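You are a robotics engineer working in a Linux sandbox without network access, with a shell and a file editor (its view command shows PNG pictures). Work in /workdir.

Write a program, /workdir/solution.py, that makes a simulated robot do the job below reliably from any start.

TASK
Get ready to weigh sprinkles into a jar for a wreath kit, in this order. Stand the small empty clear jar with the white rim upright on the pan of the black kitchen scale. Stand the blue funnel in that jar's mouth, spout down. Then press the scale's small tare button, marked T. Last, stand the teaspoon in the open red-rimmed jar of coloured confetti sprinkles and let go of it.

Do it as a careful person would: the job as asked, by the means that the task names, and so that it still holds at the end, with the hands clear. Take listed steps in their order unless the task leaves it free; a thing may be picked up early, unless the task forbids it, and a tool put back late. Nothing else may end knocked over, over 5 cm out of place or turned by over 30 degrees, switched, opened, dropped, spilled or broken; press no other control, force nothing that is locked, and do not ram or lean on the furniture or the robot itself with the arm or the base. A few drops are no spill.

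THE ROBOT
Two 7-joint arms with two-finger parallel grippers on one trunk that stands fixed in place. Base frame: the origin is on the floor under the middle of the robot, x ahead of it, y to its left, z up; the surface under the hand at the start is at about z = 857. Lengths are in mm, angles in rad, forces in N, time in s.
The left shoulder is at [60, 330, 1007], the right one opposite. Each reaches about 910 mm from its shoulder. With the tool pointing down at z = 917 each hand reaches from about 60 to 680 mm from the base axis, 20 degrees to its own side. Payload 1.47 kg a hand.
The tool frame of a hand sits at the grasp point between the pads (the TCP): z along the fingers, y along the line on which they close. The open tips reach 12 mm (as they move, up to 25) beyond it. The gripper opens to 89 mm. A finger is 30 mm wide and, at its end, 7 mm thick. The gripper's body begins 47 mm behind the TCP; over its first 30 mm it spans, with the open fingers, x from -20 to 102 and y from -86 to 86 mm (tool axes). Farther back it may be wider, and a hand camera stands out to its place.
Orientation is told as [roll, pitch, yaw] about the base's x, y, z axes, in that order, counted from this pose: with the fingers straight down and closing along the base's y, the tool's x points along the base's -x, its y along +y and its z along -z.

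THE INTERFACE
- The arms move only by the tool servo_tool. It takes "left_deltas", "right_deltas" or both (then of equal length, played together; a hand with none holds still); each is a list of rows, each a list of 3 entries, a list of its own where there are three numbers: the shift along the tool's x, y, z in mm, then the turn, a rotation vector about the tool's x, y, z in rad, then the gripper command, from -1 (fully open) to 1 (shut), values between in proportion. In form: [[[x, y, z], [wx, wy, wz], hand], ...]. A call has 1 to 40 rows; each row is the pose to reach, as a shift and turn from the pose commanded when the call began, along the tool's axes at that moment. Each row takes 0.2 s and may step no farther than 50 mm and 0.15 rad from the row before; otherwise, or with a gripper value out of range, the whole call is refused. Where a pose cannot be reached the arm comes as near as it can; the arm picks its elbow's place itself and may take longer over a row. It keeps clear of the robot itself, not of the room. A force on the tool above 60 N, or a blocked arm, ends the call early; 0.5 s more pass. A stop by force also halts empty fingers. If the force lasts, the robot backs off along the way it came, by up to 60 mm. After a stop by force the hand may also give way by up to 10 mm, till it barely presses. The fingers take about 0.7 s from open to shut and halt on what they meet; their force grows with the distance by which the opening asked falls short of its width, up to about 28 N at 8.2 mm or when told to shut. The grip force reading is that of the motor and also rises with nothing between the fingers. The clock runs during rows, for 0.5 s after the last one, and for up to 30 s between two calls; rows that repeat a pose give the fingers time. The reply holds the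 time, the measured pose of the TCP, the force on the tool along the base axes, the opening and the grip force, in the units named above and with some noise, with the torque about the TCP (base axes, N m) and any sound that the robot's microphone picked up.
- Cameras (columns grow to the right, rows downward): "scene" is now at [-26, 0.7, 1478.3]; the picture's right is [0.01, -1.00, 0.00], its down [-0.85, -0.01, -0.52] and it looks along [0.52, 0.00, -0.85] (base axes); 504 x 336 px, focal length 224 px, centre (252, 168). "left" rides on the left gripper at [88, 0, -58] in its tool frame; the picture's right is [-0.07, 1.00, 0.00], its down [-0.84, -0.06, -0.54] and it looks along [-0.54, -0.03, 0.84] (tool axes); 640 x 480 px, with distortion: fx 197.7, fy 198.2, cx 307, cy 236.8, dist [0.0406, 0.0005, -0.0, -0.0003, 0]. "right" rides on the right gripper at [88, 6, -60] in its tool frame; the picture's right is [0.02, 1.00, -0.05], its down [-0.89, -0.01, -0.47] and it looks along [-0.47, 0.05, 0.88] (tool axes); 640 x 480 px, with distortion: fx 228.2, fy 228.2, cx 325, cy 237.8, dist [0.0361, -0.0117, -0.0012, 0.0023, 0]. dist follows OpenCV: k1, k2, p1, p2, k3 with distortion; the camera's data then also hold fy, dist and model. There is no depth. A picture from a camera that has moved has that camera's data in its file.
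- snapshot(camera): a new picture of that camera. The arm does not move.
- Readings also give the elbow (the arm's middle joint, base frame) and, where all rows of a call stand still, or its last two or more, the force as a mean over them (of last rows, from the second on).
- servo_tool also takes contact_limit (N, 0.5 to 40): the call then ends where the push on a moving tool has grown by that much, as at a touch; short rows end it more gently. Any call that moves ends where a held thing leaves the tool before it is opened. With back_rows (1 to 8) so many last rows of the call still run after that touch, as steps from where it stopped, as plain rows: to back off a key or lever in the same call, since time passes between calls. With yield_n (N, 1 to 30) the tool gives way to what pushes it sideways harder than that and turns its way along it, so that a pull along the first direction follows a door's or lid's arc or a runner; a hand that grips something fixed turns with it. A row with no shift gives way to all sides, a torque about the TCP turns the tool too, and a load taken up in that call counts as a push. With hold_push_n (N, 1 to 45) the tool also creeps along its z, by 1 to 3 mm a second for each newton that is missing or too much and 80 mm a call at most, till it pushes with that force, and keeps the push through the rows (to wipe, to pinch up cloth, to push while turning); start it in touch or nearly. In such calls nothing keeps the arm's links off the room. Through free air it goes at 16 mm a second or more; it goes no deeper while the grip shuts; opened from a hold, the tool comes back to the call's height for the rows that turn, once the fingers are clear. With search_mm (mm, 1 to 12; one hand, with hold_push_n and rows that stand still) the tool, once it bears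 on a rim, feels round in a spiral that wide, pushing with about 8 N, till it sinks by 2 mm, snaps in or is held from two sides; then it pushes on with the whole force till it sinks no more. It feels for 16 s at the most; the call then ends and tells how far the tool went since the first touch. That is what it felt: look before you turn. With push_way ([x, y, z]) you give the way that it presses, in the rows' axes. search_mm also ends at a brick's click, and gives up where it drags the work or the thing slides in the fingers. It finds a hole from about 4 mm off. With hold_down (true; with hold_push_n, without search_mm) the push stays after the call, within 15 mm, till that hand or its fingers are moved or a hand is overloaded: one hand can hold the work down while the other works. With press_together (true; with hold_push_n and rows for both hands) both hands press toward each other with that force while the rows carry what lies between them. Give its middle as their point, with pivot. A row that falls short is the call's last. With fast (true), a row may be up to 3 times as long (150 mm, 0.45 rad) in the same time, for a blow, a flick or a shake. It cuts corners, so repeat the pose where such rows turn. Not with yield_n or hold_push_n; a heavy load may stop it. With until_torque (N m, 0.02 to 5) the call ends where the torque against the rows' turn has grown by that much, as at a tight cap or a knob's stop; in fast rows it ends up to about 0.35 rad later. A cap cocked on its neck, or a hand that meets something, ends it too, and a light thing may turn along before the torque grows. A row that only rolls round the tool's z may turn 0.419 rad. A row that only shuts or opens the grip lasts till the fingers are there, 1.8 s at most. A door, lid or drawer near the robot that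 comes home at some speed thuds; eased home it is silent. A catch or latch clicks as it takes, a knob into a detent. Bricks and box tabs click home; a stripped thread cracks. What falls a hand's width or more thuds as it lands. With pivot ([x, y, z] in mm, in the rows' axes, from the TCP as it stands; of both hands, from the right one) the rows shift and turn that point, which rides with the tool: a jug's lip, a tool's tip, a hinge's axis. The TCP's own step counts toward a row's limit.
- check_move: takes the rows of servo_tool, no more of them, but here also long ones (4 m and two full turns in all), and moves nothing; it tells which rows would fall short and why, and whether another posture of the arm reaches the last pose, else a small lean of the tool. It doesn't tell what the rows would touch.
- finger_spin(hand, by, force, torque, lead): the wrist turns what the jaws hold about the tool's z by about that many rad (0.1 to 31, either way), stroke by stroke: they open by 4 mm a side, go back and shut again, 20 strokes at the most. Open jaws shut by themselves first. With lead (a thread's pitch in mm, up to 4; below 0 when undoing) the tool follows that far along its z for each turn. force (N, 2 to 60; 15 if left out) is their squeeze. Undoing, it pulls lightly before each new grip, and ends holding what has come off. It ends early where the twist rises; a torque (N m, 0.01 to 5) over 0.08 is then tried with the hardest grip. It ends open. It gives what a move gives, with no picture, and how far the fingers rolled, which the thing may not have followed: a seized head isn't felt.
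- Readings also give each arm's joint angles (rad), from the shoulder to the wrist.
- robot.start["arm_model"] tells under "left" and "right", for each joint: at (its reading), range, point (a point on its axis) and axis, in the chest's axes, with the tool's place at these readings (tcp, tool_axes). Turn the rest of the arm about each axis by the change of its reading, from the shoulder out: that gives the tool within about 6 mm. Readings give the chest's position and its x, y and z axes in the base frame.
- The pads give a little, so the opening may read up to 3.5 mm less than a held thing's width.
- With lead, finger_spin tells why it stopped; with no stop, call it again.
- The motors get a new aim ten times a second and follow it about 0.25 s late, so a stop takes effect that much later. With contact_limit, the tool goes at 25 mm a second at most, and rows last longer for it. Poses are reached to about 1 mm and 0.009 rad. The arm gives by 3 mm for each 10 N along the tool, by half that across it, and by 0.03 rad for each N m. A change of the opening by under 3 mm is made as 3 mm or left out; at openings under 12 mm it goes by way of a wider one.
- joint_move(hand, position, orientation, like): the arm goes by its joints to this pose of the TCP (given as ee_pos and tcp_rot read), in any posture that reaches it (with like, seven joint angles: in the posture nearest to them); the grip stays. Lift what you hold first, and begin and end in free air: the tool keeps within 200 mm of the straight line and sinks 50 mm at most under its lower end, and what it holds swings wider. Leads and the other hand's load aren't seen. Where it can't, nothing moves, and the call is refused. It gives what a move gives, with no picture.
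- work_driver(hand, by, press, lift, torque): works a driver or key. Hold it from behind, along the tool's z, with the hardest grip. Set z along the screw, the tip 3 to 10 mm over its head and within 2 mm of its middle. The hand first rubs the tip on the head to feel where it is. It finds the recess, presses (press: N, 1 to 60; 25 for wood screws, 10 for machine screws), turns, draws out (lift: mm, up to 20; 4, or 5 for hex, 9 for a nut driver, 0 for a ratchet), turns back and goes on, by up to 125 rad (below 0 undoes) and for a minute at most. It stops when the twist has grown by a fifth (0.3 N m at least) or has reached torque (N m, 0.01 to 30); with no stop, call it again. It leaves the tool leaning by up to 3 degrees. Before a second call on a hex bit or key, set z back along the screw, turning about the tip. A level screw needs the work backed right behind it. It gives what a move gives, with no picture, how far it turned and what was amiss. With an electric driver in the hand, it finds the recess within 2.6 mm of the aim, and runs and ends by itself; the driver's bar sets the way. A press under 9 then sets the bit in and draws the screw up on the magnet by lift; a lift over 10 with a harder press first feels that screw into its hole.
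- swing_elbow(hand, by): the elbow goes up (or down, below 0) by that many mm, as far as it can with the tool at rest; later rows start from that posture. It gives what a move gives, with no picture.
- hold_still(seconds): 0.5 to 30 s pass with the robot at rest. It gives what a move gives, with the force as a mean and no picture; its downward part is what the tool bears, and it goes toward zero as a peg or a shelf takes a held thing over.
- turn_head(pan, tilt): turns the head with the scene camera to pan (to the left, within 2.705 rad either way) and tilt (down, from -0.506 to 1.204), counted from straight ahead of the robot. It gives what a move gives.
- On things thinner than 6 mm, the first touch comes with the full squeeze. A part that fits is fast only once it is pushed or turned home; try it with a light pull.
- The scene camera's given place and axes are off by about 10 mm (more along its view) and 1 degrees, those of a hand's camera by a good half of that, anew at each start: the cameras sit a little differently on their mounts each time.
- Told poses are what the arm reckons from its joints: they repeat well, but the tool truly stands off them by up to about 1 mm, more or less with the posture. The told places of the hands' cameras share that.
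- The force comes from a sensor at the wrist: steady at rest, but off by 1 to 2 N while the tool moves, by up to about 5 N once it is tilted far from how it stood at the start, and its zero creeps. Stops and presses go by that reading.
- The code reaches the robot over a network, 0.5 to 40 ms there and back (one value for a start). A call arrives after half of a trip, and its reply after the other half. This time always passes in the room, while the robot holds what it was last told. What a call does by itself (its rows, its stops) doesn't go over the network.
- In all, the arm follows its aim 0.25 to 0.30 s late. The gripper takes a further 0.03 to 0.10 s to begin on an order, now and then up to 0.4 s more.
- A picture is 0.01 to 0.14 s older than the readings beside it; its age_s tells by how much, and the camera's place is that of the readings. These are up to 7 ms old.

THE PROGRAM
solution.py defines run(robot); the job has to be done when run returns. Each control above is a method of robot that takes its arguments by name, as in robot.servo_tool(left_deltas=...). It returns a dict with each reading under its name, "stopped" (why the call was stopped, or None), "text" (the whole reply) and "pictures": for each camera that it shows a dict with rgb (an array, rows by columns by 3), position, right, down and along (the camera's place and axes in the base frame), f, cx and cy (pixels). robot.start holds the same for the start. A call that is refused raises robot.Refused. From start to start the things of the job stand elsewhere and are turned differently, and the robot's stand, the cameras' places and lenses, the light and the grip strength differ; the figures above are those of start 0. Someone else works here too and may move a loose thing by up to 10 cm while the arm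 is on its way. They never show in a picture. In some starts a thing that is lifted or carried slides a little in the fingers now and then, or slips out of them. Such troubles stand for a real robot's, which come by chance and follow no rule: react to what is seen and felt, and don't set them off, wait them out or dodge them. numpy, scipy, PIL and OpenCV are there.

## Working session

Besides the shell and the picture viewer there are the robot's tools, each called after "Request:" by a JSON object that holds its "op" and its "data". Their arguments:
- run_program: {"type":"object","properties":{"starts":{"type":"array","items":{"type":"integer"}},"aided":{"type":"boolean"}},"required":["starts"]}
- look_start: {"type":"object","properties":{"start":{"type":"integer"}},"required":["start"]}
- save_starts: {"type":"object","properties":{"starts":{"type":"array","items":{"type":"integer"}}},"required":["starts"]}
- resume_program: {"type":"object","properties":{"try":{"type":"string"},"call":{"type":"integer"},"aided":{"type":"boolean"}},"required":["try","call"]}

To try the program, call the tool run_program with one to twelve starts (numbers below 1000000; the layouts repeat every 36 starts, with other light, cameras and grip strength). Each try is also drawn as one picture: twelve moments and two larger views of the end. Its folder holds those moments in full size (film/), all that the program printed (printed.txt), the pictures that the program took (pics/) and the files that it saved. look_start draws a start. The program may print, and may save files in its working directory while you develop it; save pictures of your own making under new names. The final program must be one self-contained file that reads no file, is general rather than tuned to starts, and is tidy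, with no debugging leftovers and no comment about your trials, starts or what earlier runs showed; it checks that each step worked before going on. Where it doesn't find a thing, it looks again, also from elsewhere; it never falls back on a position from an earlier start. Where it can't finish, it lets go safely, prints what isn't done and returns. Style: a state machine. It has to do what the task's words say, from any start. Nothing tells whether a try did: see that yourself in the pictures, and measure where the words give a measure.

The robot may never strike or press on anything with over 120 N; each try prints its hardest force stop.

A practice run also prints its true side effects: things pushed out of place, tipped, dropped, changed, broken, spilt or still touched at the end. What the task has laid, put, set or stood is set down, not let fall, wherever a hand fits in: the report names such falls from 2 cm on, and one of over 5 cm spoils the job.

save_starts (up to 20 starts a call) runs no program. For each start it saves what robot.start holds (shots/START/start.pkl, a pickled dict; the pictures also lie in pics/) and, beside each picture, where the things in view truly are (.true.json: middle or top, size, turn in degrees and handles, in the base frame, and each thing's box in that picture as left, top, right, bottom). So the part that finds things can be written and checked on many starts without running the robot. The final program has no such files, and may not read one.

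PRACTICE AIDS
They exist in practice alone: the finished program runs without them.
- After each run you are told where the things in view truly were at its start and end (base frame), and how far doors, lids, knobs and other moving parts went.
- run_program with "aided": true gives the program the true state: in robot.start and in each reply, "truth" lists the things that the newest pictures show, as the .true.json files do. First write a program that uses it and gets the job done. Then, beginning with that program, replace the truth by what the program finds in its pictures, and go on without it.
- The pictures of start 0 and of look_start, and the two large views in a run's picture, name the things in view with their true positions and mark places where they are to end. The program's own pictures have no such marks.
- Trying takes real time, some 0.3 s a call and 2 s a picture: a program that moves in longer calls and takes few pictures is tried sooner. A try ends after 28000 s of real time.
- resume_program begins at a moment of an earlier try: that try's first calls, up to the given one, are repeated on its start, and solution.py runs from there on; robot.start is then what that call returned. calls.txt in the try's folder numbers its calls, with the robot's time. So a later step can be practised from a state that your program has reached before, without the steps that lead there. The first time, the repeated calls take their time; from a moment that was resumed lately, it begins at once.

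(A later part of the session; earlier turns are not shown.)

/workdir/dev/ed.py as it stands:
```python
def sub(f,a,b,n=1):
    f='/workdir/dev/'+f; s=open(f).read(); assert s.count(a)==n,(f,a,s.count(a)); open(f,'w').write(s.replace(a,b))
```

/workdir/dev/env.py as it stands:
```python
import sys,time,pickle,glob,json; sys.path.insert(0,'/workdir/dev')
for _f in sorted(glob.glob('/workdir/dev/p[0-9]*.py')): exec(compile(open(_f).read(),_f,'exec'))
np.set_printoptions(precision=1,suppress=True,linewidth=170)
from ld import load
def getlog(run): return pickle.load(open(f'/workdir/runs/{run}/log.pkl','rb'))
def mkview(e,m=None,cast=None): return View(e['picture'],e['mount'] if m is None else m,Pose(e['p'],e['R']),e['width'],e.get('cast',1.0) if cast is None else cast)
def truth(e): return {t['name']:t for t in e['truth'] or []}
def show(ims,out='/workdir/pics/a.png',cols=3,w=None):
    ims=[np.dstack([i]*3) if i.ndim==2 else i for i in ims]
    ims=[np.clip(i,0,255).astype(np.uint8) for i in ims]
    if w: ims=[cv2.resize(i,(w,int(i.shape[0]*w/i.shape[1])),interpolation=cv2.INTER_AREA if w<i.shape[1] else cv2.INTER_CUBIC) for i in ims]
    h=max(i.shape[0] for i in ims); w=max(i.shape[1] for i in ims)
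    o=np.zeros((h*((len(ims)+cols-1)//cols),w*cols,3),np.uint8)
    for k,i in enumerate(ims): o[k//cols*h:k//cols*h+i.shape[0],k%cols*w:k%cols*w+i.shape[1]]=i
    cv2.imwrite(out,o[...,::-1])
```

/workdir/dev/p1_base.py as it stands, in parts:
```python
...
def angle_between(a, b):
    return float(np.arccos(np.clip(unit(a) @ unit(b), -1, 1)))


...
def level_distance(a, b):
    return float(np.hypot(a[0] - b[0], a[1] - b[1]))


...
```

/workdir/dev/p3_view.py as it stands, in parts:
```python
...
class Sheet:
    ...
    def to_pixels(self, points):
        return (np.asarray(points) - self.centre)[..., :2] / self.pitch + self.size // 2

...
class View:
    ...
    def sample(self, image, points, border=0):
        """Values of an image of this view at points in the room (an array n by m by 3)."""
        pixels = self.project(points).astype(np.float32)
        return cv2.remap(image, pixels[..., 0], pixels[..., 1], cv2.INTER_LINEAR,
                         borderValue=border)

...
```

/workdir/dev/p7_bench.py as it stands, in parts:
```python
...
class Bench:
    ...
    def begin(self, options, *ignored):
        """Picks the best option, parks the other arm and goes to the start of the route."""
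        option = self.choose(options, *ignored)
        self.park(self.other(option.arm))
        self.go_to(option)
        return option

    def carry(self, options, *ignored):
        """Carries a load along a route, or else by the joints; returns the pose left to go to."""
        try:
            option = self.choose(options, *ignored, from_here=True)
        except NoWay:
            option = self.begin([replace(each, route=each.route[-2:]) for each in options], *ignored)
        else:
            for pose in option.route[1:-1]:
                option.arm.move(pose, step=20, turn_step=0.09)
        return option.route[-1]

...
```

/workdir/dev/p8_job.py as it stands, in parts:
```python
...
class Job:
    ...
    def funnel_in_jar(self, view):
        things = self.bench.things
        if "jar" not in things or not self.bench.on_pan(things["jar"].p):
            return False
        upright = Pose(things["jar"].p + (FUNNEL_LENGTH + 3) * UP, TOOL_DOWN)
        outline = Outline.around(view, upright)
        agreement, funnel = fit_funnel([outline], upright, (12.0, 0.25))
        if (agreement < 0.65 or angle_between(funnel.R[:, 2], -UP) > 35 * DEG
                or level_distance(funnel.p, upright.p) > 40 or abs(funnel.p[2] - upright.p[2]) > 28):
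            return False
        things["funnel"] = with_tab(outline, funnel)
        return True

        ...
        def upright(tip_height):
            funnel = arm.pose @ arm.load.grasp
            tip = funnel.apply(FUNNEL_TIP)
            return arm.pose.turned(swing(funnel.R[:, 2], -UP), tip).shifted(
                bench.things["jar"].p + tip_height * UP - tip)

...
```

Request:
{"op": "resume_program", "data": {"try": "024_start49", "call": 133, "aided": true}}

```text
start 49: the program ran to its end; ended at 752 s after 333 calls; force stops 0; side effects: mesh was pushed out of place; picture: runs/025_start49/film.png
truly, at the start (base frame, mm): empty kit jar middle [583.0, 230.0, 893.0], turned 48.0 degrees; kitchen scale pan top [607.0, -68.0, 881.0], turned 0.0 degrees; funnel middle [346.0, -299.0, 924.0], turned -158.0 degrees; kitchen scale tare button middle [662.0, -172.0, 882.0], slid to -0.0 (shut 0.0, open 2.0); teaspoon middle [337.0, -44.0, 868.0], turned 164.0 degrees; confetti sprinkles jar middle [337.0, 470.0, 891.0], turned -10.0 degrees; kitchen scale middle [607.0, -86.0, 872.0], turned 0.0 degrees
truly, at the end (base frame, mm): empty kit jar middle [601.0, -60.0, 911.0], turned 22.0 degrees; kitchen scale pan top [608.0, -68.0, 881.0], turned 0.0 degrees; funnel middle [590.0, -64.0, 948.0], turned -156.0 degrees; teaspoon middle [326.0, 493.0, 929.0], turned -68.0 degrees; confetti sprinkles jar middle [337.0, 470.0, 891.0], turned -11.0 degrees; left mouse button middle [611.0, 623.0, 887.0], slid to -0.0 (shut 0.0, open 1.0); right mouse button middle [606.0, 651.0, 887.0], slid to -0.0 (shut 0.0, open 1.0); computer mouse middle [637.0, 642.0, 882.0], turned -79.0 degrees; wire clip jaw middle [663.0, 553.0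, 873.0], turned to -0.0 degrees (shut 0.0, open 30.0); wire clip middle [661.0, 575.0, 869.0], turned 77.0 degrees
truly, parts that move: kitchen scale tare button slides from 0 (shut) to 2 (open) mm: -0 at the start, -0 to 2 on the way, -0 at the end; left mouse button slides from 0 (shut) to 1 (open) mm: -0 at the start, -0 to -0 on the way, -0 at the end; scroll wheel turns from 0 (shut) to 360 (open) degrees: 0 at the start, 0 to 0 on the way, 0 at the end; right mouse button slides from 0 (shut) to 1 (open) mm: -0 at the start, -0 to -0 on the way, -0 at the end; wire clip jaw turns from 0 (shut) to 30 (open) degrees: -0 at the start, -0 to -0 on the way, -0 at the end; wire clip jaw turns from 0 (shut) to 30 (open) degrees: -0 at the start, -0 to -0 on the way, -0 at the end; wire clip jaw turns from 0 (shut) to 30 (open) degrees: -0 at the start, -0 to -0 on the way, -0 at the end; wire clip jaw turns from 0 (shut) to 30 (open) degrees: -0 at the start, -0 to -0 on the way, -0 at the end
PLACE_FUNNEL: the funnel slipped from the left hand
PLACE_FUNNEL: the funnel slipped from the right hand
PLACE_FUNNEL: the funnel slipped from the right hand
PLACE_SPOON: the spoon slipped from the left hand
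PLACE_SPOON: the spoon slipped from the left hand
```

```bash
cd /workdir; grep -vE "update moved 0.0|zero|jar_on_pan True" runs/025_start49/log.txt | cut -c1-175 | head -120
```

```text
SURVEY t225.7 call0
   table 861.6 scale[607.  -86.4 872.6] jar[599.1 -59.1 911.6] funnel[ 535.3 -264.5  885.6] sprinkles[336.7 469.3 891.6] spoon[335.4 -44.9 868.8]
TAKE_JAR t284.7 call49
   plan l az-36 lean15 cam-36 pen1.0 q[ 0.6  0.4  0.   1.5 -0.   1.   0. ]
   look#12 l [ 578.9  -44.9 1007.3] w80.0 f0.1 Fz0.3 
     update moved 1.4 score 2.00 jar@[600.3 -58.4 911.6] err[0.3 0.6 0.6] tilt0
PLACE_JAR t317.6 call57
   plan l az-36 lean15 cam-36 pen0.0 q[ 0.6  0.5 -0.   1.6  0.   0.8 -0. ]
   look#13 l [598.3 -59.1 941.9] w51.6 f28.0 Fz0.3 jar@[598.5 -58.9 938.1] err[0.5 1.1 0.1] tilt0 inhand[-0.8  0.9  3.8]
   stop call62 t324.7 [600.0, -59.0, 915.2] stopped in row 17 (left hand): the force on the tool changed by as much as 
   look#14 l [ 577.9  -43.4 1011.9] w80.4 f0.1 Fz0.3 
TAKE_FUNNEL t331.4 call66
   plan r az10 lean42 cam10 pen2.8 q[-0.5 -0.5  0.7  2.7  1.2  0.3 -1. ]
   look#15 r [ 495.5 -270.8  968.8] w45.2 f0.0 Fz0.4 
     update moved 2.7 score 1.39 funnel@[ 531.  -271.1  900.6] err[-7.   1.9  7.6] tilt113
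HAND_OVER t349.0 call77
   look#16 r [ 371.6 -309.2  988.5] w17.6 f28.1 Fz-0.3 funnel@[ 390.3 -279.5  982.6] err[-4.7 -2.5  9.6] tilt101 inhand[25.4 11.2 32.5]
   look#17 l [ 420.6 -179.5 1082.5] w44.8 f0.1 Fz0.2 
     fit 0.86 tilt100.0 tip[ 363.6 -331.8  963.1] funnel@[ 391.7 -277.9  980.5] err[-3.3 -0.9  7.5] tilt101
PLACE_FUNNEL t378.4 call95
   look#18 l [ 401.6 -230.8 1036.8] w9.2 f27.8 Fz0.3 funnel@[ 394.4 -277.7  974.3] err[-0.6 -0.7  0.3] tilt101 inhand[ 10.2 -17.5  75.6]
     fit 0.73 tilt101.1 tip[ 360.5 -331.   958.6] funnel@[ 392.3 -277.6  970.8] err[-2.7 -0.6 -3.2] tilt101
   plan l az-36 lean30 cam-124 pen0.1 q[ 0.7  0.3  0.1  1.6  0.9  0.9 -0. ]
   stop call99 t386.0 [342.8, -227.6, 1084.8] stopped in row 25 (left hand): the held thing left the tool; the commanded  heard: thud
  SETBACK the funnel slipped from the left hand
RECOVER t386.0 call99
REVIEW t392.6 call103
   plan r az19 lean25 cam19 pen0.5 q[ 0.1 -0.   0.3  1.7  0.   1.1 -0. ]
   look#19 r [ 585.8 -144.4 1171.6] w88.8 f0.1 Fz-0.1 
     fit 0.00 tilt180.0 tip[598.6 -59.4 884.6] funnel@[588.6 -59.4 947.1] err[152.6 239.6  61.1] tilt113
TAKE_FUNNEL t397.5 call107
   plan r az12 lean25 cam12 pen0.2 q[ 0.2 -1.   0.   2.7  0.   1.  -0. ]
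   look#20 r [ 360.7 -263.4 1060.8] w88.8 f0.1 Fz0.2 
   plan r az62 lean41 cam-28 pen0.0 q[-0.1 -0.5 -0.4  2.5  0.6  1.2 -0.2]
   look#21 r [ 404.3 -370.1 1016.5] w44.8 f0.0 Fz-0.1 
     update moved 8.5 score 1.33 funnel@[ 435.4 -298.5  884.9] err[-0.6  0.5 -1.1] tilt113
PLACE_FUNNEL t416.0 call120
   look#22 r [ 426.6 -329.6  968.1] w6.4 f27.9 Fz3.2 funnel@[ 435.4 -298.5  884.9] err[-1.6 -2.5 -4.1] tilt110 inhand[-6.5 24.8 82.7]
     fit 0.94 tilt110.4 tip[ 471.5 -244.8  874.5] funnel@[ 437.1 -295.8  889.3] err[0.1 0.2 0.3] tilt110
   plan r az27 lean29 cam116 pen0.8 q[-0.  -0.5 -0.3  2.6  0.7  1.  -0.2]
   stop call124 t425.6 [388.0, -335.6, 1086.4] stopped in row 31 (right hand): the held thing left the tool; the commanded
  SETBACK the funnel slipped from the right hand
RECOVER t425.6 call124
REVIEW t431.9 call128
   plan r az19 lean25 cam19 pen0.5 q[ 0.1 -0.   0.3  1.7  0.   1.1 -0. ]
   look#23 r [ 585.8 -143.8 1170.3] w88.8 f0.1 Fz0.2 
     fit 0.00 tilt180.0 tip[598.5 -59.2 884.6] funnel@[588.5 -59.2 947.1] err[ 99.5 276.8  61.1] tilt113
TAKE_FUNNEL t436.8 call132
   plan r az3 lean25 cam3 pen0.2 q[ 0.  -0.8  0.   2.6  0.   0.9 -0. ]
   look#24 r [ 406.6 -313.1 1060.8] w88.8 f0.0 Fz0.5 
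   plan r az-55 lean36 cam35 pen0.0 q[-0.  -0.4  0.4  2.4 -0.5  1.  -0. ]
   look#25 r [ 454.1 -276.3 1023.9] w44.8 f0.1 Fz0.7 
     update moved 2.8 score 1.35 funnel@[ 488.1 -335.4  886. ] err[-0.9  0.6 -0. ] tilt113
PLACE_FUNNEL t455.3 call145
   look#26 r [ 478.7 -309.4  965.9] w6.4 f27.7 Fz0.5 funnel@[ 488.1 -335.4  886. ] err[-1.9  2.6 -1. ] tilt113 inhand[ -7.  -21.6  81.6]
     fit 0.93 tilt113.8 tip[ 529.7 -383.   869.5] funnel@[ 490.2 -337.1  888. ] err[0.2 0.9 1. ] tilt113
   plan r az42 lean31 cam-47 pen0.9 q[-0.1 -0.3  0.4  2.5 -0.6  0.8  0.1]
   stop call149 t459.1 [473.8, -316.7, 1051.8] stopped in row 4 (right hand): the held thing left the tool; the commanded 
  SETBACK the funnel slipped from the right hand
RECOVER t459.1 call149
REVIEW t466.9 call153
   plan r az19 lean25 cam19 pen0.5 q[ 0.2 -0.   0.2  1.7  0.   1.1 -0. ]
   look#27 r [ 586.4 -145.3 1170.5] w88.8 f0.1 Fz0.3 
     fit 0.00 tilt180.0 tip[598.7 -59.4 884.6] funnel@[588.7 -59.4 947.1] err[ 42.7 314.6  50.1] tilt113
TAKE_FUNNEL t470.4 call157
   plan r az6 lean25 cam6 pen0.2 q[ 0.1 -0.7  0.   2.5  0.   0.9 -0. ]
   look#28 r [ 436.7 -287.9 1061.2] w88.8 f0.0 Fz0.4 
   plan r az23 lean42 cam23 pen2.8 q[-0.1 -0.4 -0.1  2.6  1.   0.4 -1.4]
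   look#29 r [ 506.1 -377.9  970.5] w45.2 f0.1 Fz0.5 
     update moved 3.5 score 1.30 funnel@[ 543.9 -375.   898.8] err[-2.1 -1.   1.8] tilt113
HAND_OVER t489.2 call170
   look#30 r [ 389.4 -312.   978.6] w18.0 f27.8 Fz-0.4 funnel@[ 400.1 -277.6  972. ] err[ 2.1 -2.6  2. ] tilt100 inhand[28.2  8.4 25.6]
   look#31 l [ 390.  -174.5 1074.8] w45.2 f0.0 Fz0.7 
     fit 0.84 tilt99.7 tip[ 389.4 -336.9  954.2] funnel@[ 399.5 -275.9  967.9] err[ 1.5 -0.9 -2.1] tilt100
PLACE_FUNNEL t517.6 call188
   look#32 l [ 390.6 -228.9 1028.2] w9.2 f28.2 Fz0.4 funnel@[ 398.8 -276.2  969.6] err[ 0.8 -0.2 -0.4] tilt101 inhand[  7.7 -13.3  73.6]
     fit 0.84 tilt100.1 tip[ 387.9 -336.8  952.9] funnel@[ 397.5 -276.3  968.6] err[-0.5 -0.3 -1.4] tilt101
   plan l az-36 lean31 cam-125 pen0.1 q[0.8 0.2 0.2 1.9 1.  0.5 0.2]
   look#33 l [ 553.6  -28.7 1083.3] w9.2 f27.6 Fz0.5 funnel@[ 590.1  -63.7 1026. ] err[ 2.1  1.3 -1. ] tilt179 inhand[  9.6 -13.8  73.4]
     fit 0.87 tilt178.8 tip[601.2 -60.6 963.4] funnel@[ 591.   -64.8 1025.7] err[ 3.   0.2 -1.3] tilt179
   look#34 l [ 553.8  -28.  1044.6] w9.2 f27.9 Fz0.8 funnel@[590.2 -64.2 986.5] err[ 3.2 -0.2 -1.5] tilt179 inhand[  9.4 -13.6  73. ]
     fit 0.84 tilt179.1 tip[597.1 -60.6 924. ] funnel@[588.9 -64.3 986.7] err[ 1.9 -0.3 -1.3] tilt179
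   stop call200 t541.2 [555.5, -27.6, 1003.6] stopped in row 21 (left hand): the force on the tool changed by as much as 
   look#35 l [ 555.5  -27.8 1003.8] w9.2 f27.8 Fz1.5 funnel@[591.4 -63.4 946. ] err[ 1.4 -0.4 -2. ] tilt180 inhand[  9.  -14.2  72.5]
     fit 0.81 tilt179.7 tip[601.4 -58.8 883.6] funnel@[592.1 -63.2 946. ] err[ 2.1 -0.2 -2. ] tilt180
   look#36 l [ 526.3   -7.4 1064.2] w30.0 f0.0 Fz1.0 
     fit 0.85 tilt178.7 tip[603.9 -59.4 881.1] funnel@[592.5 -59.5 943.4] err[ 2.5  4.5 -4.6] tilt180
TARE t547.9 call206
   plan r az149 lean9 cam59 pen0.5 q[ 0.1  0.7  0.2  1.1  0.   1.5 -0.8]
   look#37 r [ 659.1 -171.4  969.5] w0.0 f18.8 Fz-0.1 
   stop call216 t568.9 [659.6, -170.9, 905.9] stopped in row 26 (right hand): the force on the tool changed by as much as heard: click
   look#38 r [ 659.3 -171.7  968.7] w0.0 f18.7 Fz-0.2 
REVIEW t571.8 call219
   plan r az19 lean25 cam19 pen0.1 q[ 0.3 -0.  -0.   1.7 -0.   1.1 -0. ]
   look#39 r [ 586.3 -146.  1170.4] w88.8 f0.1 Fz0.1 
     jar_on_pan False sure 0.64 jar@[599.7 -59.1 911.6] err[-1.3  0.9  0.6] tilt0
     fit 0.90 tilt178.1 tip[598.6 -65.4 888.1] funnel@[589.2 -63.4 950.7] err[-0.8  0.6  2.7] tilt180
   plan l az27 lean25 cam27 pen0.0 q[-0.5 -1.1  0.   2.7  0.1  1.1 -0. ]
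   look#40 l [ 304.1  453.5 1056.3] w88.8 f0.1 Fz0.8 
     update moved 0.9 score 1.92 sprinkles@[337.2 470.  891.6] err[0.2 0.  0.6] tilt0
     gap 0.22
     handle 0.11
TAKE_SPOON t584.9 call230
   plan l az164 lean26 cam164 pen0.8 q[ 0.7  0.4  0.1  1.6  0.2  1.6 -2.6]
   look#41 l [353.4 -49.6 970.3] w39.6 f0.1 Fz-0.7 
     update moved 3.2 score 1.62 spoon@[338.5 -44.6 868.8] err[ 1.5 -0.6  0.8] tilt0
   stop call238 t601.5 [356.3, -49.7, 890.1] stopped in row 18 (left hand): the force on the tool changed by as much as 
PLACE_SPOON t605.1 call241
   stop call242 t607.2 [356.0, -49.6, 974.9] stopped in row 8 (left hand): the held thing left the tool; the commanded p
  SETBACK the spoon slipped from the left hand
RECOVER t607.2 call242
REVIEW t616.7 call247
   plan r az19 lean25 cam19 pen0.5 q[ 0.1 -0.   0.3  1.7  0.   1.1 -0. ]
   look#42 r [ 584.6 -147.4 1170.1] w88.8 f0.0 Fz0.1 
     jar_on_pan False sure 0.62 jar@[599.7 -59.1 911.6] err[-1.3  0.9  0.6] tilt0
     fit 0.90 tilt178.1 tip[598.8 -65.4 887.9] funnel@[589.3 -63.4 950.5] err[-0.7  0.6  2.5] tilt180
   plan l az27 lean25 cam27 pen0.0 q[-0.5 -1.1  0.   2.7  0.1  1.1 -0. ]
   look#43 l [ 305.3  453.9 1056. ] w88.8 f0.0 Fz0.7 
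     update moved 0.3 score 1.90 sprinkles@[337.2 469.7 891.6] err[ 0.2 -0.3  0.6] tilt0
     gap 0.15
```

```bash
cd /workdir; cat dev/p3_view.py dev/p4_calib.py dev/p5_find.py; awk 'length>100{print FILENAME":"FNR": "length}' dev/p[0-9]*.py; python -m pyflakes --version
```

```text
# ---------------------------------------------------------------- pictures

@dataclass
class Sheet:
    """A square level sheet in the room, sampled like a picture: columns along x, rows along y."""
    centre: np.ndarray
    reach: float
    pitch: float

    @property
    def size(self):
        return 2 * int(self.reach / self.pitch) + 1

    def to_room(self, pixels):
        offset = (np.asarray(pixels, float) - self.size // 2) * self.pitch
        return self.centre + np.concatenate([offset, np.zeros_like(offset[..., :1])], -1)

    def to_pixels(self, points):
        return (np.asarray(points) - self.centre)[..., :2] / self.pitch + self.size // 2

    def points(self):
        return self.to_room(np.stack(np.meshgrid(*[np.arange(self.size)] * 2), -1))


class View:
    """A picture with its camera; for a hand camera also the tool's pose and opening."""

    def __init__(self, picture, mount_error=np.zeros(6), tool=None, opening=0.0, cast=1.0):
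        self.rgb = np.clip(np.rint(picture["rgb"] / cast), 0, 255).astype(np.uint8)
        self.picture, self.tool, self.opening = picture, tool, opening
        self.matrix = np.array([[picture["f"], 0, picture["cx"] - 0.5],
                                [0, picture.get("fy", picture["f"]), picture["cy"] - 0.5],
                                [0, 0, 1]], float)
        self.distortion = np.array(picture.get("dist", np.zeros(5)), float)
        self.told = Pose(np.array(picture["position"], float),
                         axes_from(np.array(picture["along"]), np.array(picture["right"])))
        self.camera = self.told @ Pose(mount_error[:3], turn(mount_error[3:]))

    def corrected(self, mount_error, cast):
        return View(self.picture, mount_error, self.tool, self.opening, cast)

    def project(self, points):
        """Pixels of points in the room; far outside the picture for what the lens can't see."""
        local = (np.asarray(points, float) - self.camera.p) @ self.camera.R
        depth = np.maximum(local[..., 2], 1e-3)
        x, y = local[..., 0] / depth, local[..., 1] / depth
        limit = np.maximum(1, np.hypot(x, y) / 2.2)
        x, y = x / limit, y / limit
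        k1, k2, p1, p2, k3 = self.distortion
        r2 = x * x + y * y
        gain = 1 + r2 * (k1 + r2 * (k2 + r2 * k3))
        bent = np.stack([x * gain + 2 * p1 * x * y + p2 * (r2 + 2 * x * x),
                         y * gain + 2 * p2 * x * y + p1 * (r2 + 2 * y * y)], -1)
        bent *= np.minimum(limit, 20)[..., None]
        return bent * self.matrix.diagonal()[:2] + self.matrix[:2, 2]

    def local_rays(self, pixels):
        flat = cv2.undistortPointsIter(np.asarray(pixels, float).reshape(-1, 1, 2), self.matrix,
                                       self.distortion, None, None,
                                       (cv2.TERM_CRITERIA_COUNT, 20, 0))[:, 0]
        return unit(np.column_stack([flat, np.ones(len(flat))]))

    def on_level(self, pixels, z):
        """Where the rays through the pixels meet the level z."""
        rays = self.local_rays(pixels) @ self.camera.R.T
        return self.camera.p + rays * ((z - self.camera.p[2]) / np.minimum(rays[:, 2:], -1e-6))

    def sample(self, image, points, border=0):
        """Values of an image of this view at points in the room (an array n by m by 3)."""
        pixels = self.project(points).astype(np.float32)
        return cv2.remap(image, pixels[..., 0], pixels[..., 1], cv2.INTER_LINEAR,
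                         borderValue=border)

    def unhidden(self):
        """Mask of the pixels that the hand's own fingers and body don't cover."""
        mask = np.full(self.rgb.shape[:2], 255, np.uint8)
        if self.tool is None:
            return mask
        half, tip = self.opening / 2, 27 - 12 * (self.opening / FULL_OPENING) ** 2
        boxes = [((-22, 22), (-95, 95), (-75, -45))]
        for side in (-1, 1):
            boxes += [((-18, 18), (side * (half - 2), side * (half + 13)), (-50, tip)),
                      ((-20, 20), (side * (half - 2), side * (half + 27)), (-60, tip - 40)),
                      ((-20, 20), (side * (half - 2), side * (half + 50)), (-65, tip - 54))]
        for box in boxes:
            corners = self.project(self.tool.apply(list(itertools.product(*box))))
            cv2.fillConvexPoly(mask, cv2.convexHull(corners.astype(np.int32)), 0)
        return mask

    def table_only(self, edge):
        """A copy of the view with all that lies beyond the table's edge painted like the table."""
        rows, columns = np.indices(self.rgb.shape[:2])
        points = self.on_level(np.dstack([columns, rows]), edge.p[2])
        view = copy.copy(self)
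        view.rgb = self.rgb.copy()
        view.rgb[edge.inverse().apply(points)[:, 0].reshape(rows.shape) < 2] = TABLE_GREEN
        return view

    def from_above(self, sheet):
        """The picture laid onto a sheet, and the mask of what of the sheet it shows."""
        layers = self.sample(np.dstack([self.rgb, self.unhidden()]), sheet.points())
        return np.ascontiguousarray(layers[..., :3]), layers[..., 3] == 255


def grey(rgb):
    return rgb.astype(np.float32).mean(-1)


def blur(image, sigma):
    return cv2.GaussianBlur(image, (0, 0), sigma)


def disc(radius):
    return cv2.getStructuringElement(cv2.MORPH_ELLIPSE, (2 * int(round(radius)) + 1,) * 2)


def mat_from_above(view, level):
    """A sheet under the camera, the picture on it, and the mask of the pale cutting mat."""
    sheet = Sheet(at_height(view.camera.p, level), 380, 1.0)
    rgb, seen = view.from_above(sheet)
    pale = seen & (grey(rgb) > 0.6 * np.percentile(grey(rgb)[seen], 88))
    return sheet, rgb, pale, seen


def colour_cast(views, level):
    """The camera's tint and gain, taken from the grey of the mat."""
    colours = [rgb[pale] for _, rgb, pale, _ in (mat_from_above(view, level) for view in views)]
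    return np.median(np.concatenate(colours), axis=0) / MAT_GREY


def mat_features(view, level):
    """SIFT features of the mat seen from above: their places, camera rays and descriptors."""
    sheet, rgb, pale, seen = mat_from_above(view, level)
    mat = cv2.morphologyEx(pale.astype(np.uint8), cv2.MORPH_CLOSE, disc(16))
    mask = mat & cv2.erode(seen.astype(np.uint8), disc(6))
    sift = cv2.SIFT_create(nfeatures=2500, contrastThreshold=0.015)
    keys, descriptors = sift.detectAndCompute(grey(rgb).astype(np.uint8), mask)
    if len(keys) < 20:
        raise Setback("a picture shows too little of the mat")
    places = sheet.to_room([key.pt for key in keys])
    return places, view.local_rays(view.project(places)), descriptors


def matched_rays(views, level):
    """For features that two views share: the views' numbers and the rays in each camera."""
    features = [mat_features(view, level) for view in views]
    pairs, rays = [], []
    for i, j in itertools.combinations(range(len(views)), 2):
        (places_i, rays_i, marks_i), (places_j, rays_j, marks_j) = features[i], features[j]
        near = spatial.distance.cdist(places_i, places_j) < 45
        for found in cv2.BFMatcher().knnMatch(marks_i, marks_j, 2, near.astype(np.uint8)):
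            if len(found) == 2 and found[0].distance < min(0.65 * found[1].distance, 220):
                pairs.append((i, j))
                rays.append((rays_i[found[0].queryIdx], rays_j[found[0].trainIdx]))
    return np.array(pairs), np.array(rays)


def mat_gaps(views, level):
    """A function of mount error and level: how far apart two views put each shared feature."""
    pairs, rays = matched_rays(views, level)
    if len(pairs) < 60:
        raise Setback("the pictures of the mat share too few features")
    places = np.array([view.told.p for view in views])[pairs]
    axes = np.array([view.told.R for view in views])[pairs]

    def gaps(mount_error, z):
        origins = places + axes @ mount_error[:3]
        ways = np.einsum("nkij,nkj->nki", axes, rays @ turn(mount_error[3:]).T)
        hits = origins + ways * (z - origins[..., 2:]) / ways[..., 2:]
        return (hits[:, 0] - hits[:, 1])[:, :2]

    return gaps


def calibrate(view_sets, level):
    """The error of each hand camera's mount and the mat's height, from their views of the mat."""
    cameras = [mat_gaps(views, level) for views in view_sets]
    expected = np.array([0, 0, 0, 0, 0, 0] * len(cameras) + [level])
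    spread = np.array([5, 5, 5, 0.01, 0.01, 0.01] * len(cameras) + [20])

    def gaps(guess):
        return [camera(error, guess[-1]) for camera, error in zip(cameras, guess[:-1].reshape(-1, 6))]

    def misfit(guess):
        return np.concatenate([np.concatenate(gaps(guess)).ravel(), (guess - expected) / spread])

    guess = expected
    for tolerance in (6.0, 2.0, 0.8):
        guess = optimize.least_squares(misfit, guess, x_scale=spread, loss="cauchy",
                                       f_scale=tolerance).x
    if any((np.linalg.norm(gap, axis=1) < 1.5).sum() < 40 for gap in gaps(guess)):
        raise Setback("the pictures of the mat do not agree")
    return guess[:-1].reshape(-1, 6), float(guess[-1])


def table_edge(views, level):
    """The table's near edge, where all views turn green: a pose on it, with x across the table."""
    x, y = np.meshgrid(np.arange(80.0, 360.0, 2), np.arange(-400.0, 401.0, 20))
    images = [np.where(view.unhidden() > 0,
                       np.log((view.rgb[..., 1] + 8.0) / (view.rgb[..., 0] + 8.0)), np.nan)
              for view in views]
    edges = []
    for yaw in np.arange(-15, 15.1, 0.5) * DEG:
        points = Pose(level * UP, turn(yaw * UP)).apply(np.dstack([x, y, 0 * x]))
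        green = np.vstack([view.sample(image, points, np.nan) for view, image in zip(views, images)])
        rise = np.nan_to_num(np.clip(green[:, 4:] - green[:, :-4], -0.1, 0.1)).mean(0)
        edges.append((rise.max(), x[0, 2 + rise.argmax()], yaw))
    _, distance, yaw = max(edges)
    return Pose(distance * heading(yaw) + level * UP, turn(yaw * UP))


# ---------------------------------------------------------------- finding flat patterns

class Pattern:
    """Probes in a thing's own axes: at each, a feature is stronger than at two points beside it.

    The probes come in parts, and a match is as good as its weakest part.
    """

    def __init__(self, parts, feature, contrast, pitch, turns=1):
        self.parts, self.feature, self.contrast = parts, feature, contrast
        self.pitch, self.turns = pitch, turns
        self.probes = np.concatenate(parts)

    def image(self, view, distance, sharpness):
        """The feature, smoothed to suit the distance, and NaN where the hand is in the way."""
        per_mm = view.matrix[0, 0] / distance
        image = blur(self.feature(view.rgb) / self.contrast, max(0.4, sharpness * per_mm))
        return np.where(view.unhidden() > 0, image, np.nan).astype(np.float32)

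    @staticmethod
    def evidence(on, one, other):
        return cv2.patchNaNs(np.clip(on - np.maximum(one, other), -0.5, 1), 0)

    def search(self, view, centre, reach, allowed):
        """Score (up to 1) and pose of the best match at an allowed place on the centre's level."""
        height = float(np.median(self.probes[..., 2]))
        margin = int(np.abs(self.probes[..., :2]).max() * 1.42 / self.pitch) + 2
        inner = Sheet(centre, reach, self.pitch)
        outer = Sheet(centre + height * UP, (inner.size // 2 + margin + 0.5) * self.pitch,
                      self.pitch)
        image = self.image(view, view.camera.p[2] - outer.centre[2], 0.45 * self.pitch)
        flat = view.sample(image, outer.points(), np.nan)
        barred = ~allowed(inner.points())

        def scores(part):
            corners = np.rint(part[..., :2] / self.pitch).astype(int) + margin
            return sum(self.evidence(*(flat[y:y + inner.size, x:x + inner.size] for x, y in probe))
                       for probe in corners) / len(part)

        best = (-np.inf, None)
        for yaw in np.linspace(0, 2 * np.pi, self.turns, endpoint=False):
            rotation = turn(yaw * UP)
            weakest = np.min([scores(part @ rotation.T) for part in self.parts], axis=0)
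            _, top, _, pixel = cv2.minMaxLoc(weakest - barred)
            if top > best[0]:
                best = (top, Pose(inner.to_room(pixel), rotation))
        return best

    def score(self, view, image, pose):
        return min(float(self.evidence(*view.sample(image, pose.apply(part), np.nan).T).mean())
                   for part in self.parts)

    def refine(self, view, pose):
        """Score and pose of the best match close to a pose, on the same level."""
        image = self.image(view, np.linalg.norm(view.camera.p - pose.p), 0.5)

        def moved(change):
            return Pose(pose.p + [change[0], change[1], 0], turn(change[2] / 60 * UP) @ pose.R)

        def misfit(change):
            on, one, other = view.sample(image, moved(change).apply(self.probes), np.nan).T
            return -np.nansum(np.arcsinh(on - one) + np.arcsinh(on - other))

        simplex = np.vstack([np.zeros(3), 1.5 * np.eye(3)])
        change = optimize.minimize(misfit, np.zeros(3), method="Nelder-Mead",
                                   options={"initial_simplex": simplex, "xatol": 0.05}).x
        return self.score(view, image, moved(change)), moved(change)


def brightness(rgb):
    return np.log(grey(rgb) + 8)


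def not_black(rgb):
    return np.minimum(brightness(rgb[..., 2:]), np.log(0.55 * MAT_GREY))


def redness(rgb):
    colour = rgb.astype(np.float32) + 8
    return np.log(colour[..., 0] / np.maximum(colour[..., 1], colour[..., 2]))


def unless_red(rgb, feature):
    return np.where(blur((redness(rgb) > 0.35).astype(np.float32), 4) > 0.35, np.nan, feature)


def whiteness(rgb):
    return unless_red(rgb, np.maximum(brightness(rgb[..., 1:]), np.log(0.4 * MAT_GREY)))


def sheen(rgb):
    """Steel is lighter or warmer than the green table; the mat and what is blue count as table."""
    red, green, blue = np.moveaxis(rgb.astype(np.float32) + 8, -1, 0)
    patches, _ = ndimage.label(grey(rgb) > 0.54 * MAT_GREY)
    mat = (patches > 0) & (np.bincount(patches.ravel())[patches] > 5000)
    steel = 0.6 * brightness(rgb) + 2.5 * np.log(red / green)
    return unless_red(rgb, np.where(mat | (blur(blue / red, 1) > 1.15), 2.1, steel))


def circle(radius, z, count=32):
    angles = np.linspace(0, 2 * np.pi, count, endpoint=False)
    return np.column_stack([radius * np.cos(angles), radius * np.sin(angles), np.full(count, z)])


def rim_probes():
    return np.stack([circle(radius, RIM_HEIGHT) for radius in (22.5, 18.0, 27.0)], 1)


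def edge_probes(centre, half_size, step, counts):
    """Probes along a rectangle that is brighter inside, or outside where step is below 0."""
    probes = []
    for axis, side in itertools.product((0, 1), (-1, 1)):
        normal, along = side * np.eye(3)[axis], np.eye(3)[1 - axis]
        for share in np.linspace(-0.75, 0.75, counts[axis]):
            edge = centre + half_size[axis] * normal + share * half_size[1 - axis] * along
            probes.append([edge - step * normal, edge + step * normal, edge + step * normal])
    return np.array(probes)


def line_probes(points, offsets):
    points, offsets = np.array(points, float), np.array(offsets, float)
    return np.stack([points, points + offsets, points - offsets], 1)


def scale_probes():
    """Two parts: the scale's outline, and its display, logo and button."""
    logo = [[x, 90, 0] for x in np.linspace(-18, 18, 6)]
    return [edge_probes(np.zeros(3), SCALE_HALF + 4, -11, (6, 5)),
            np.concatenate([edge_probes(DISPLAY, DISPLAY_HALF, 4.5, (3, 6)),
                            line_probes(logo, [0, 10, 0]),
                            line_probes([BUTTON] * 2, [[9, 0, 0], [0, 9, 0]])])]


def spoon_probes():
    """Three parts: along the spoon's handle, round its bowl and at its ends."""
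    def point(x, y):
        return [x, y, np.interp(x, *SPOON_PROFILE)]

    stations = [(x, np.interp(x, (-70, 20), (8.5, 6.5))) for x in np.linspace(-65, 17, 18)]
    stations += zip(np.linspace(-62, 10, 12), itertools.cycle((11, 14, 17, 20)))
    handle = [[point(x, 0), point(x, aside), point(x, -aside)] for x, aside in stations]
    bowl = [[point(47 + (19 + out) * np.cos(angle), (10.5 + out) * np.sin(angle))
             for out in (0, 9, 12)] for angle in np.linspace(-2.5, 2.5, 16)]
    ends = [[point(x, 0), point(-76, 0), point(-80, 0)] for x in (-66, -62)]
    ends += [[point(x, y), point(76, y), point(80, y)] for x in (50, 56, 62) for y in (-4, 4)]
    return [np.array(part) for part in (handle, bowl, ends)]


WHITE_RIM = Pattern([rim_probes()], whiteness, 0.08, 1.0)
RED_RIM = Pattern([rim_probes()], redness, 0.25, 1.5)
SCALE_TOP = Pattern(scale_probes(), not_black, 0.35, 3.0, 90)
SCALE_DISPLAY = Pattern([edge_probes(DISPLAY, DISPLAY_HALF, 1.4, (6, 12))], brightness, 0.5, 1.0)
SPOON = Pattern(spoon_probes(), sheen, 0.25, 2.0, 90)
HANDLE = Pattern([SPOON.probes[:12]], sheen, 0.25, 2.0)


def spoon_over(foot, azimuth, tilt, tip):
    """A spoon, bowl down and tilted, with its tip at a place in a jar's turned axes."""
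    facing = turn(azimuth * UP)
    axes = facing @ turn([0, 90 * DEG - tilt, 0])
    return Pose(foot + facing @ tip - axes @ SPOON_TIP, axes)


def handle_score(view, foot):
    """How well (up to 1) a light or dark streak fits a handle that leans out of the jar there."""
    spoons = [spoon_over(foot, azimuth * DEG, tilt * DEG, [18, aside, 2])
              for azimuth in range(0, 360, 4) for tilt in (28, 33, 38) for aside in (-5, 0, 5)]
    image = HANDLE.image(view, view.camera.p[2] - foot[2] - 90, 0.7)
    return max(HANDLE.score(view, shade, spoon) for shade in (image, -image) for spoon in spoons)


def rim_gap(view, foot):
    """How deep (up to about 1) the deepest narrow gap in the red rim of the jar there is."""
    red = np.where(view.unhidden() > 0, view.rgb[..., 0] - view.rgb[..., 1].astype(float), np.nan)
    rings = np.stack([foot + circle(radius, RIM_HEIGHT, 120) for radius in (21.5, 22.5, 23.5)])
    rim = ndimage.gaussian_filter1d(view.sample(red, rings, np.nan).mean(0), 0.8, mode="wrap")
    dips = np.nan_to_num(np.minimum(np.roll(rim, 7), np.roll(rim, -7)) - rim)
    return float(dips.max() / max(10, np.median(np.nan_to_num(rim))))


def display_reads_zero(view, scale):
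    """Whether the display is down to a single digit; None if it is hidden or in a glare."""
    x, y = np.meshgrid(np.arange(-27, 27.1, 0.5), np.arange(-9, 9.1, 0.5))
    points = scale.apply(DISPLAY + np.dstack([x, y, 0 * x]))
    shade = view.sample(grey(view.rgb), points)
    ink = 1 - shade / np.percentile(shade, 80)
    frame = view.sample(grey(view.rgb), scale.apply(edge_probes(DISPLAY, DISPLAY_HALF, 4, (3, 9))))
    if (view.sample(view.unhidden(), points).min() < 255 or (ink > 0.3).mean() > 0.45
            or frame[:, 1].max() > 0.8 * np.median(shade)):
        return None
    columns = np.sort(ink, axis=0)[-6:].mean(0)
    written = x[0][columns > 0.55 * columns.max()]
    return bool(written.max() - written.min() < 34)
dev/p4_calib.py:80: 102
dev/p4_calib.py:103: 101
dev/p7_bench.py:193: 101
dev/p8_job.py:162: 101
python3.13: No module named pyflakes
```

```bash
cd /workdir/dev; cat > /tmp/e.py <<'EOF'
from ed import sub
sub('p4_calib.py','''        return [camera(error, guess[-1]) for camera, error in zip(cameras, guess[:-1].reshape(-1, 6))]
''','''        errors = guess[:-1].reshape(-1, 6)
        return [camera(error, guess[-1]) for camera, error in zip(cameras, errors)]
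''')
sub('p4_calib.py','''        green = np.vstack([view.sample(image, points, np.nan) for view, image in zip(views, images)])
''','''        green = np.vstack([view.sample(image, points, np.nan)
                           for view, image in zip(views, images)])
''')
sub('p7_bench.py','''            option = self.begin([replace(each, route=each.route[-2:]) for each in options], *ignored)
''','''            endings = [replace(option, route=option.route[-2:]) for option in options]
            option = self.begin(endings, *ignored)
''')
sub('p8_job.py','''        if (agreement < 0.65 or angle_between(funnel.R[:, 2], -UP) > 35 * DEG
                or level_distance(funnel.p, upright.p) > 40 or abs(funnel.p[2] - upright.p[2]) > 28):
            return False
''','''        offset, tilt = funnel.p - upright.p, angle_between(funnel.R[:, 2], -UP)
        if agreement < 0.65 or tilt > 35 * DEG or np.hypot(*offset[:2]) > 40 or abs(offset[2]) > 28:
            return False
''')
EOF
PYTHONPATH=. python /tmp/e.py; cd ..; cat > dev/build.sh <<'EOF'
cd /workdir; cat dev/p[0-9]*.py > solution.py; awk 'length>100{print FILENAME":"FNR": "length}' solution.py
python - <<'PY'
import ast,re,collections
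s=open('/workdir/solution.py').read(); t=ast.parse(s)
c=collections.Counter(re.findall(r'[A-Za-z_]\w*',s))
names={n.name for n in ast.walk(t) if isinstance(n,(ast.FunctionDef,ast.ClassDef))}|{n.id for n in ast.walk(t) if isinstance(n,ast.Name)}|{n.arg for n in ast.walk(t) if isinstance(n,ast.arg)}
import builtins
print('used once:',sorted(n for n in names if c[n]==1 and not hasattr(builtins,n))); print(len(s.splitlines()),'lines')
PY
EOF
sh dev/build.sh
```

```text
used once: ['__matmul__', 'give_up', 'hand_over', 'place_funnel', 'place_jar', 'place_spoon', 'recover', 'review', 'survey', 'take_funnel', 'take_jar', 'take_spoon', 'to_pixels']
1702 lines
```

Request:
{"op": "run_program", "data": {"starts": [73,74]}}

```text
start 73: the program ran to its end; ended at 288 s after 165 calls; force stops 0; side effects: none; picture: runs/026_start73/film.png
truly, at the start (base frame, mm): empty kit jar middle [702.0, 231.0, 895.0], turned 94.0 degrees; kitchen scale pan top [534.0, -205.0, 883.0], turned 87.0 degrees; funnel middle [359.0, -476.0, 926.0], turned -105.0 degrees; kitchen scale tare button middle [641.0, -156.0, 884.0], slid to -0.0 (shut 0.0, open 2.0); teaspoon middle [279.0, -62.0, 870.0], turned -71.0 degrees; confetti sprinkles jar middle [407.0, 182.0, 893.0], turned -82.0 degrees; blue tub lid middle [640.0, 746.0, 922.0], turned -86.0 degrees; snowflake sprinkles tub middle [640.0, 746.0, 893.0], turned -86.0 degrees; kitchen scale middle [552.0, -206.0, 874.0], turned 87.0 degrees; right mouse button middle [668.0, 502.0, 889.0], slid to -0.0 (shut 0.0, open 1.0); scroll wheel middle [664.0, 487.0, 887.0], turned to 0.0 degrees (shut 0.0, open 360.0); left mouse button middle [669.0, 473.0, 889.0], slid to -0.0 (shut 0.0, open 1.0); red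 jar lid middle [608.0, 873.0, 869.0], turned -94.0 degrees; computer mouse middle [697.0, 489.0, 884.0], turned -88.0 degrees; wooden dowel middle [741.0, 534.0, 882.0], turned 151.0 degrees; wire clip middle [712.0, 419.0, 871.0], turned 69.0 degrees
truly, at the end (base frame, mm): empty kit jar middle [525.0, -215.0, 913.0], turned 54.0 degrees; kitchen scale pan top [534.0, -205.0, 883.0], turned 87.0 degrees; funnel middle [529.0, -223.0, 950.0], turned -45.0 degrees; teaspoon middle [394.0, 205.0, 931.0], turned -59.0 degrees; confetti sprinkles jar middle [406.0, 183.0, 893.0], turned -82.0 degrees; red hat mesh square middle [591.0, -472.0, 890.0], its own corners [[460.0, -425.0, 926.0], [459.0, -506.0, 942.0], [721.0, -515.0, 944.0], [722.0, -428.0, 927.0]], 54% lying open; mesh square middle [620.0, -649.0, 890.0], its own corners [[487.0, -611.0, 926.0], [491.0, -692.0, 942.0], [753.0, -683.0, 944.0], [748.0, -596.0, 927.0]], 54% lying open; scroll wheel middle [664.0, 487.0, 887.0], turned to 0.0 degrees (shut 0.0, open 360.0); right mouse button middle [668.0, 502.0, 889.0], slid to -0.0 (shut 0.0, open 1.0); left mouse button middle [669.0, 473.0, 889.0], slid to -0.0 (shut 0.0, open 1.0); computer mouse middle [697.0, 489.0, 884.0], turned -88.0 degrees
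truly, parts that move: kitchen scale tare button slides from 0 (shut) to 2 (open) mm: -0 at the start, -0 to 0.8 on the way, -0 at the end; right mouse button slides from 0 (shut) to 1 (open) mm: -0 at the start, -0 to -0 on the way, -0 at the end; scroll wheel turns from 0 (shut) to 360 (open) degrees: 0 at the start, 0 to 0 on the way, 0 at the end; left mouse button slides from 0 (shut) to 1 (open) mm: -0 at the start, -0 to -0 on the way, -0 at the end; wire clip jaw turns from 0 (shut) to 30 (open) degrees: -0 at the start, -0 to -0 on the way, -0 at the end; wire clip jaw turns from 0 (shut) to 30 (open) degrees: -0 at the start, -0 to -0 on the way, -0 at the end; wire clip jaw turns from 0 (shut) to 30 (open) degrees: -0 at the start, -0 to -0 on the way, -0 at the end; pliers handle turns from 0 (shut) to 17 (open) degrees: -0 at the start, -0 to -0 on the way, -0 at the end

start 74: the program ran to its end; ended at 317 s after 182 calls; force stops 0; side effects: none; picture: runs/026_start74/film.png
truly, at the start (base frame, mm): empty kit jar middle [648.0, 120.0, 894.0], turned -90.0 degrees; kitchen scale pan top [598.0, -230.0, 882.0], turned -105.0 degrees; funnel middle [385.0, -360.0, 925.0], turned 108.0 degrees; kitchen scale tare button middle [483.0, -257.0, 883.0], slid to -0.0 (shut 0.0, open 2.0); teaspoon middle [341.0, 34.0, 869.0], turned -62.0 degrees; confetti sprinkles jar middle [434.0, 228.0, 892.0], turned -51.0 degrees; kitchen scale middle [581.0, -225.0, 873.0], turned -105.0 degrees
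truly, at the end (base frame, mm): empty kit jar middle [612.0, -226.0, 912.0], turned -148.0 degrees; kitchen scale pan top [598.0, -230.0, 882.0], turned -105.0 degrees; funnel middle [611.0, -215.0, 949.0], turned 96.0 degrees; kitchen scale tare button middle [484.0, -257.0, 883.0], slid to -0.0 (shut 0.0, open 2.0); teaspoon middle [432.0, 253.0, 929.0], turned -82.0 degrees; confetti sprinkles jar middle [435.0, 228.0, 892.0], turned -51.0 degrees; red hat mesh square middle [599.0, -475.0, 889.0], its own corners [[470.0, -422.0, 925.0], [466.0, -503.0, 940.0], [727.0, -524.0, 943.0], [732.0, -437.0, 926.0]], 54% lying open; mesh square middle [620.0, -654.0, 889.0], its own corners [[488.0, -610.0, 925.0], [489.0, -690.0, 940.0], [751.0, -694.0, 943.0], [750.0, -606.0, 926.0]], 54% lying open
truly, parts that move: kitchen scale tare button slides from 0 (shut) to 2 (open) mm: -0 at the start, -0 to 0.3 on the way, -0 at the end; wire clip jaw turns from 0 (shut) to 30 (open) degrees: -0 at the start, -0 to -0 on the way, -0 at the end; left mouse button slides from 0 (shut) to 1 (open) mm: -0 at the start, -0 to -0 on the way, -0 at the end; right mouse button slides from 0 (shut) to 1 (open) mm: -0 at the start, -0 to -0 on the way, -0 at the end; wire clip jaw turns from 0 (shut) to 30 (open) degrees: -0 at the start, -0 to -0 on the way, -0 at the end; wire clip jaw turns from 0 (shut) to 30 (open) degrees: -0 at the start, -0 to -0 on the way, -0 at the end; wire clip jaw turns from 0 (shut) to 30 (open) degrees: -0 at the start, -0 to -0 on the way, -0 at the end; wire clip jaw turns from 0 (shut) to 30 (open) degrees: -0 at the start, -0 to -0 on the way, -0 at the end
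PLACE_JAR: the jar slipped from the left hand
```

```bash
cd /workdir/dev; cat > /tmp/e.py <<'EOF'
from ed import sub
sub('p3_view.py','''    def to_pixels(self, points):
        return (np.asarray(points) - self.centre)[..., :2] / self.pitch + self.size // 2

''','')
EOF
PYTHONPATH=. python /tmp/e.py; sh build.sh; ls ../runs/026_start73 ../runs/026_start73/pics | tr '\n' ' '; cat ../runs/026_start73/pics/$(ls ../runs/026_start73/pics | grep json | tail -1) | head -c 700; cat disp.py; tail -5 ../runs/026_start73/calls.txt
```

```text
used once: ['__matmul__', 'give_up', 'hand_over', 'place_funnel', 'place_jar', 'place_spoon', 'recover', 'review', 'survey', 'take_funnel', 'take_jar', 'take_spoon']
1699 lines
../runs/026_start73: calls.txt film film.png pics printed.txt solution.py  ../runs/026_start73/pics: 000_left.json 000_left.png 000_right.json 000_right.png 000_scene.json 000_scene.png 006_right.json 006_right.png 011_right.json 011_right.png 017_right.json 017_right.png 023_right.json 023_right.png 029_right.json 029_right.png 033_right.json 033_right.png 037_left.json 037_left.png 042_left.json 042_left.png 048_left.json 048_left.png 054_left.json 054_left.png 059_left.json 059_left.png 063_left.json 063_left.png 069_left.json 069_left.png 078_left.json 078_left.png 084_left.json 084_left.png 093_right.json 093_right.png 105_right.json 105_right.png 108_left.json 108_left.png 121_left.json 121_left.png 127_left.json 127_left.png 130_left.json 130_left.png 135_left.json 135_left.png 139_left.json 139_left.png 148_right.json 148_right.png 154_right.json 154_right.png 163_left.json 163_left.png 173_left.json 173_left.png 178_left.json 178_left.png 188_right.json 188_right.png 193_left.json 193_left.png {"position": [420.2, 173.8, 1151.0], "right": [-0.4337, -0.9002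, -0.0411], "down": [-0.8998, 0.4303, 0.0721], "along": [-0.0472, 0.0682, -0.9966], "f": 176.7, "cx": 330.9, "cy": 246.1, "fy": 176.1, "dist": [0.0612, -0.008, -0.0019, 0.0, 0], "model": "radial", "age_s": 0.041}exec(open('/workdir/dev/env.py').read())
ims=[]
for run in sorted(glob.glob(f'/workdir/runs/{sys.argv[1]}*')):
    run=run.split('/')[-1]; log=getlog(run)
    e=[e for e in log if e['tag']=='review' and level_distance(e['picture']['position'],e['things']['scale'][0])<160][-1]
    v=mkview(e); sc=Pose(*e['things']['scale']); x,y=np.meshgrid(np.arange(-70,70,.5),np.arange(-62,-105,-.5))
    im=v.sample(v.rgb,sc.apply(np.dstack([x,y,0*x]))); cv2.putText(im,run[9:],(2,14),0,.5,(255,255,0)); ims.append(im)
show(ims,cols=5)
161 283.0 s servo_tool
162 284.0 s hold_still
163 284.1 s snapshot
164 285.4 s servo_tool
165 287.9 s joint_move
```

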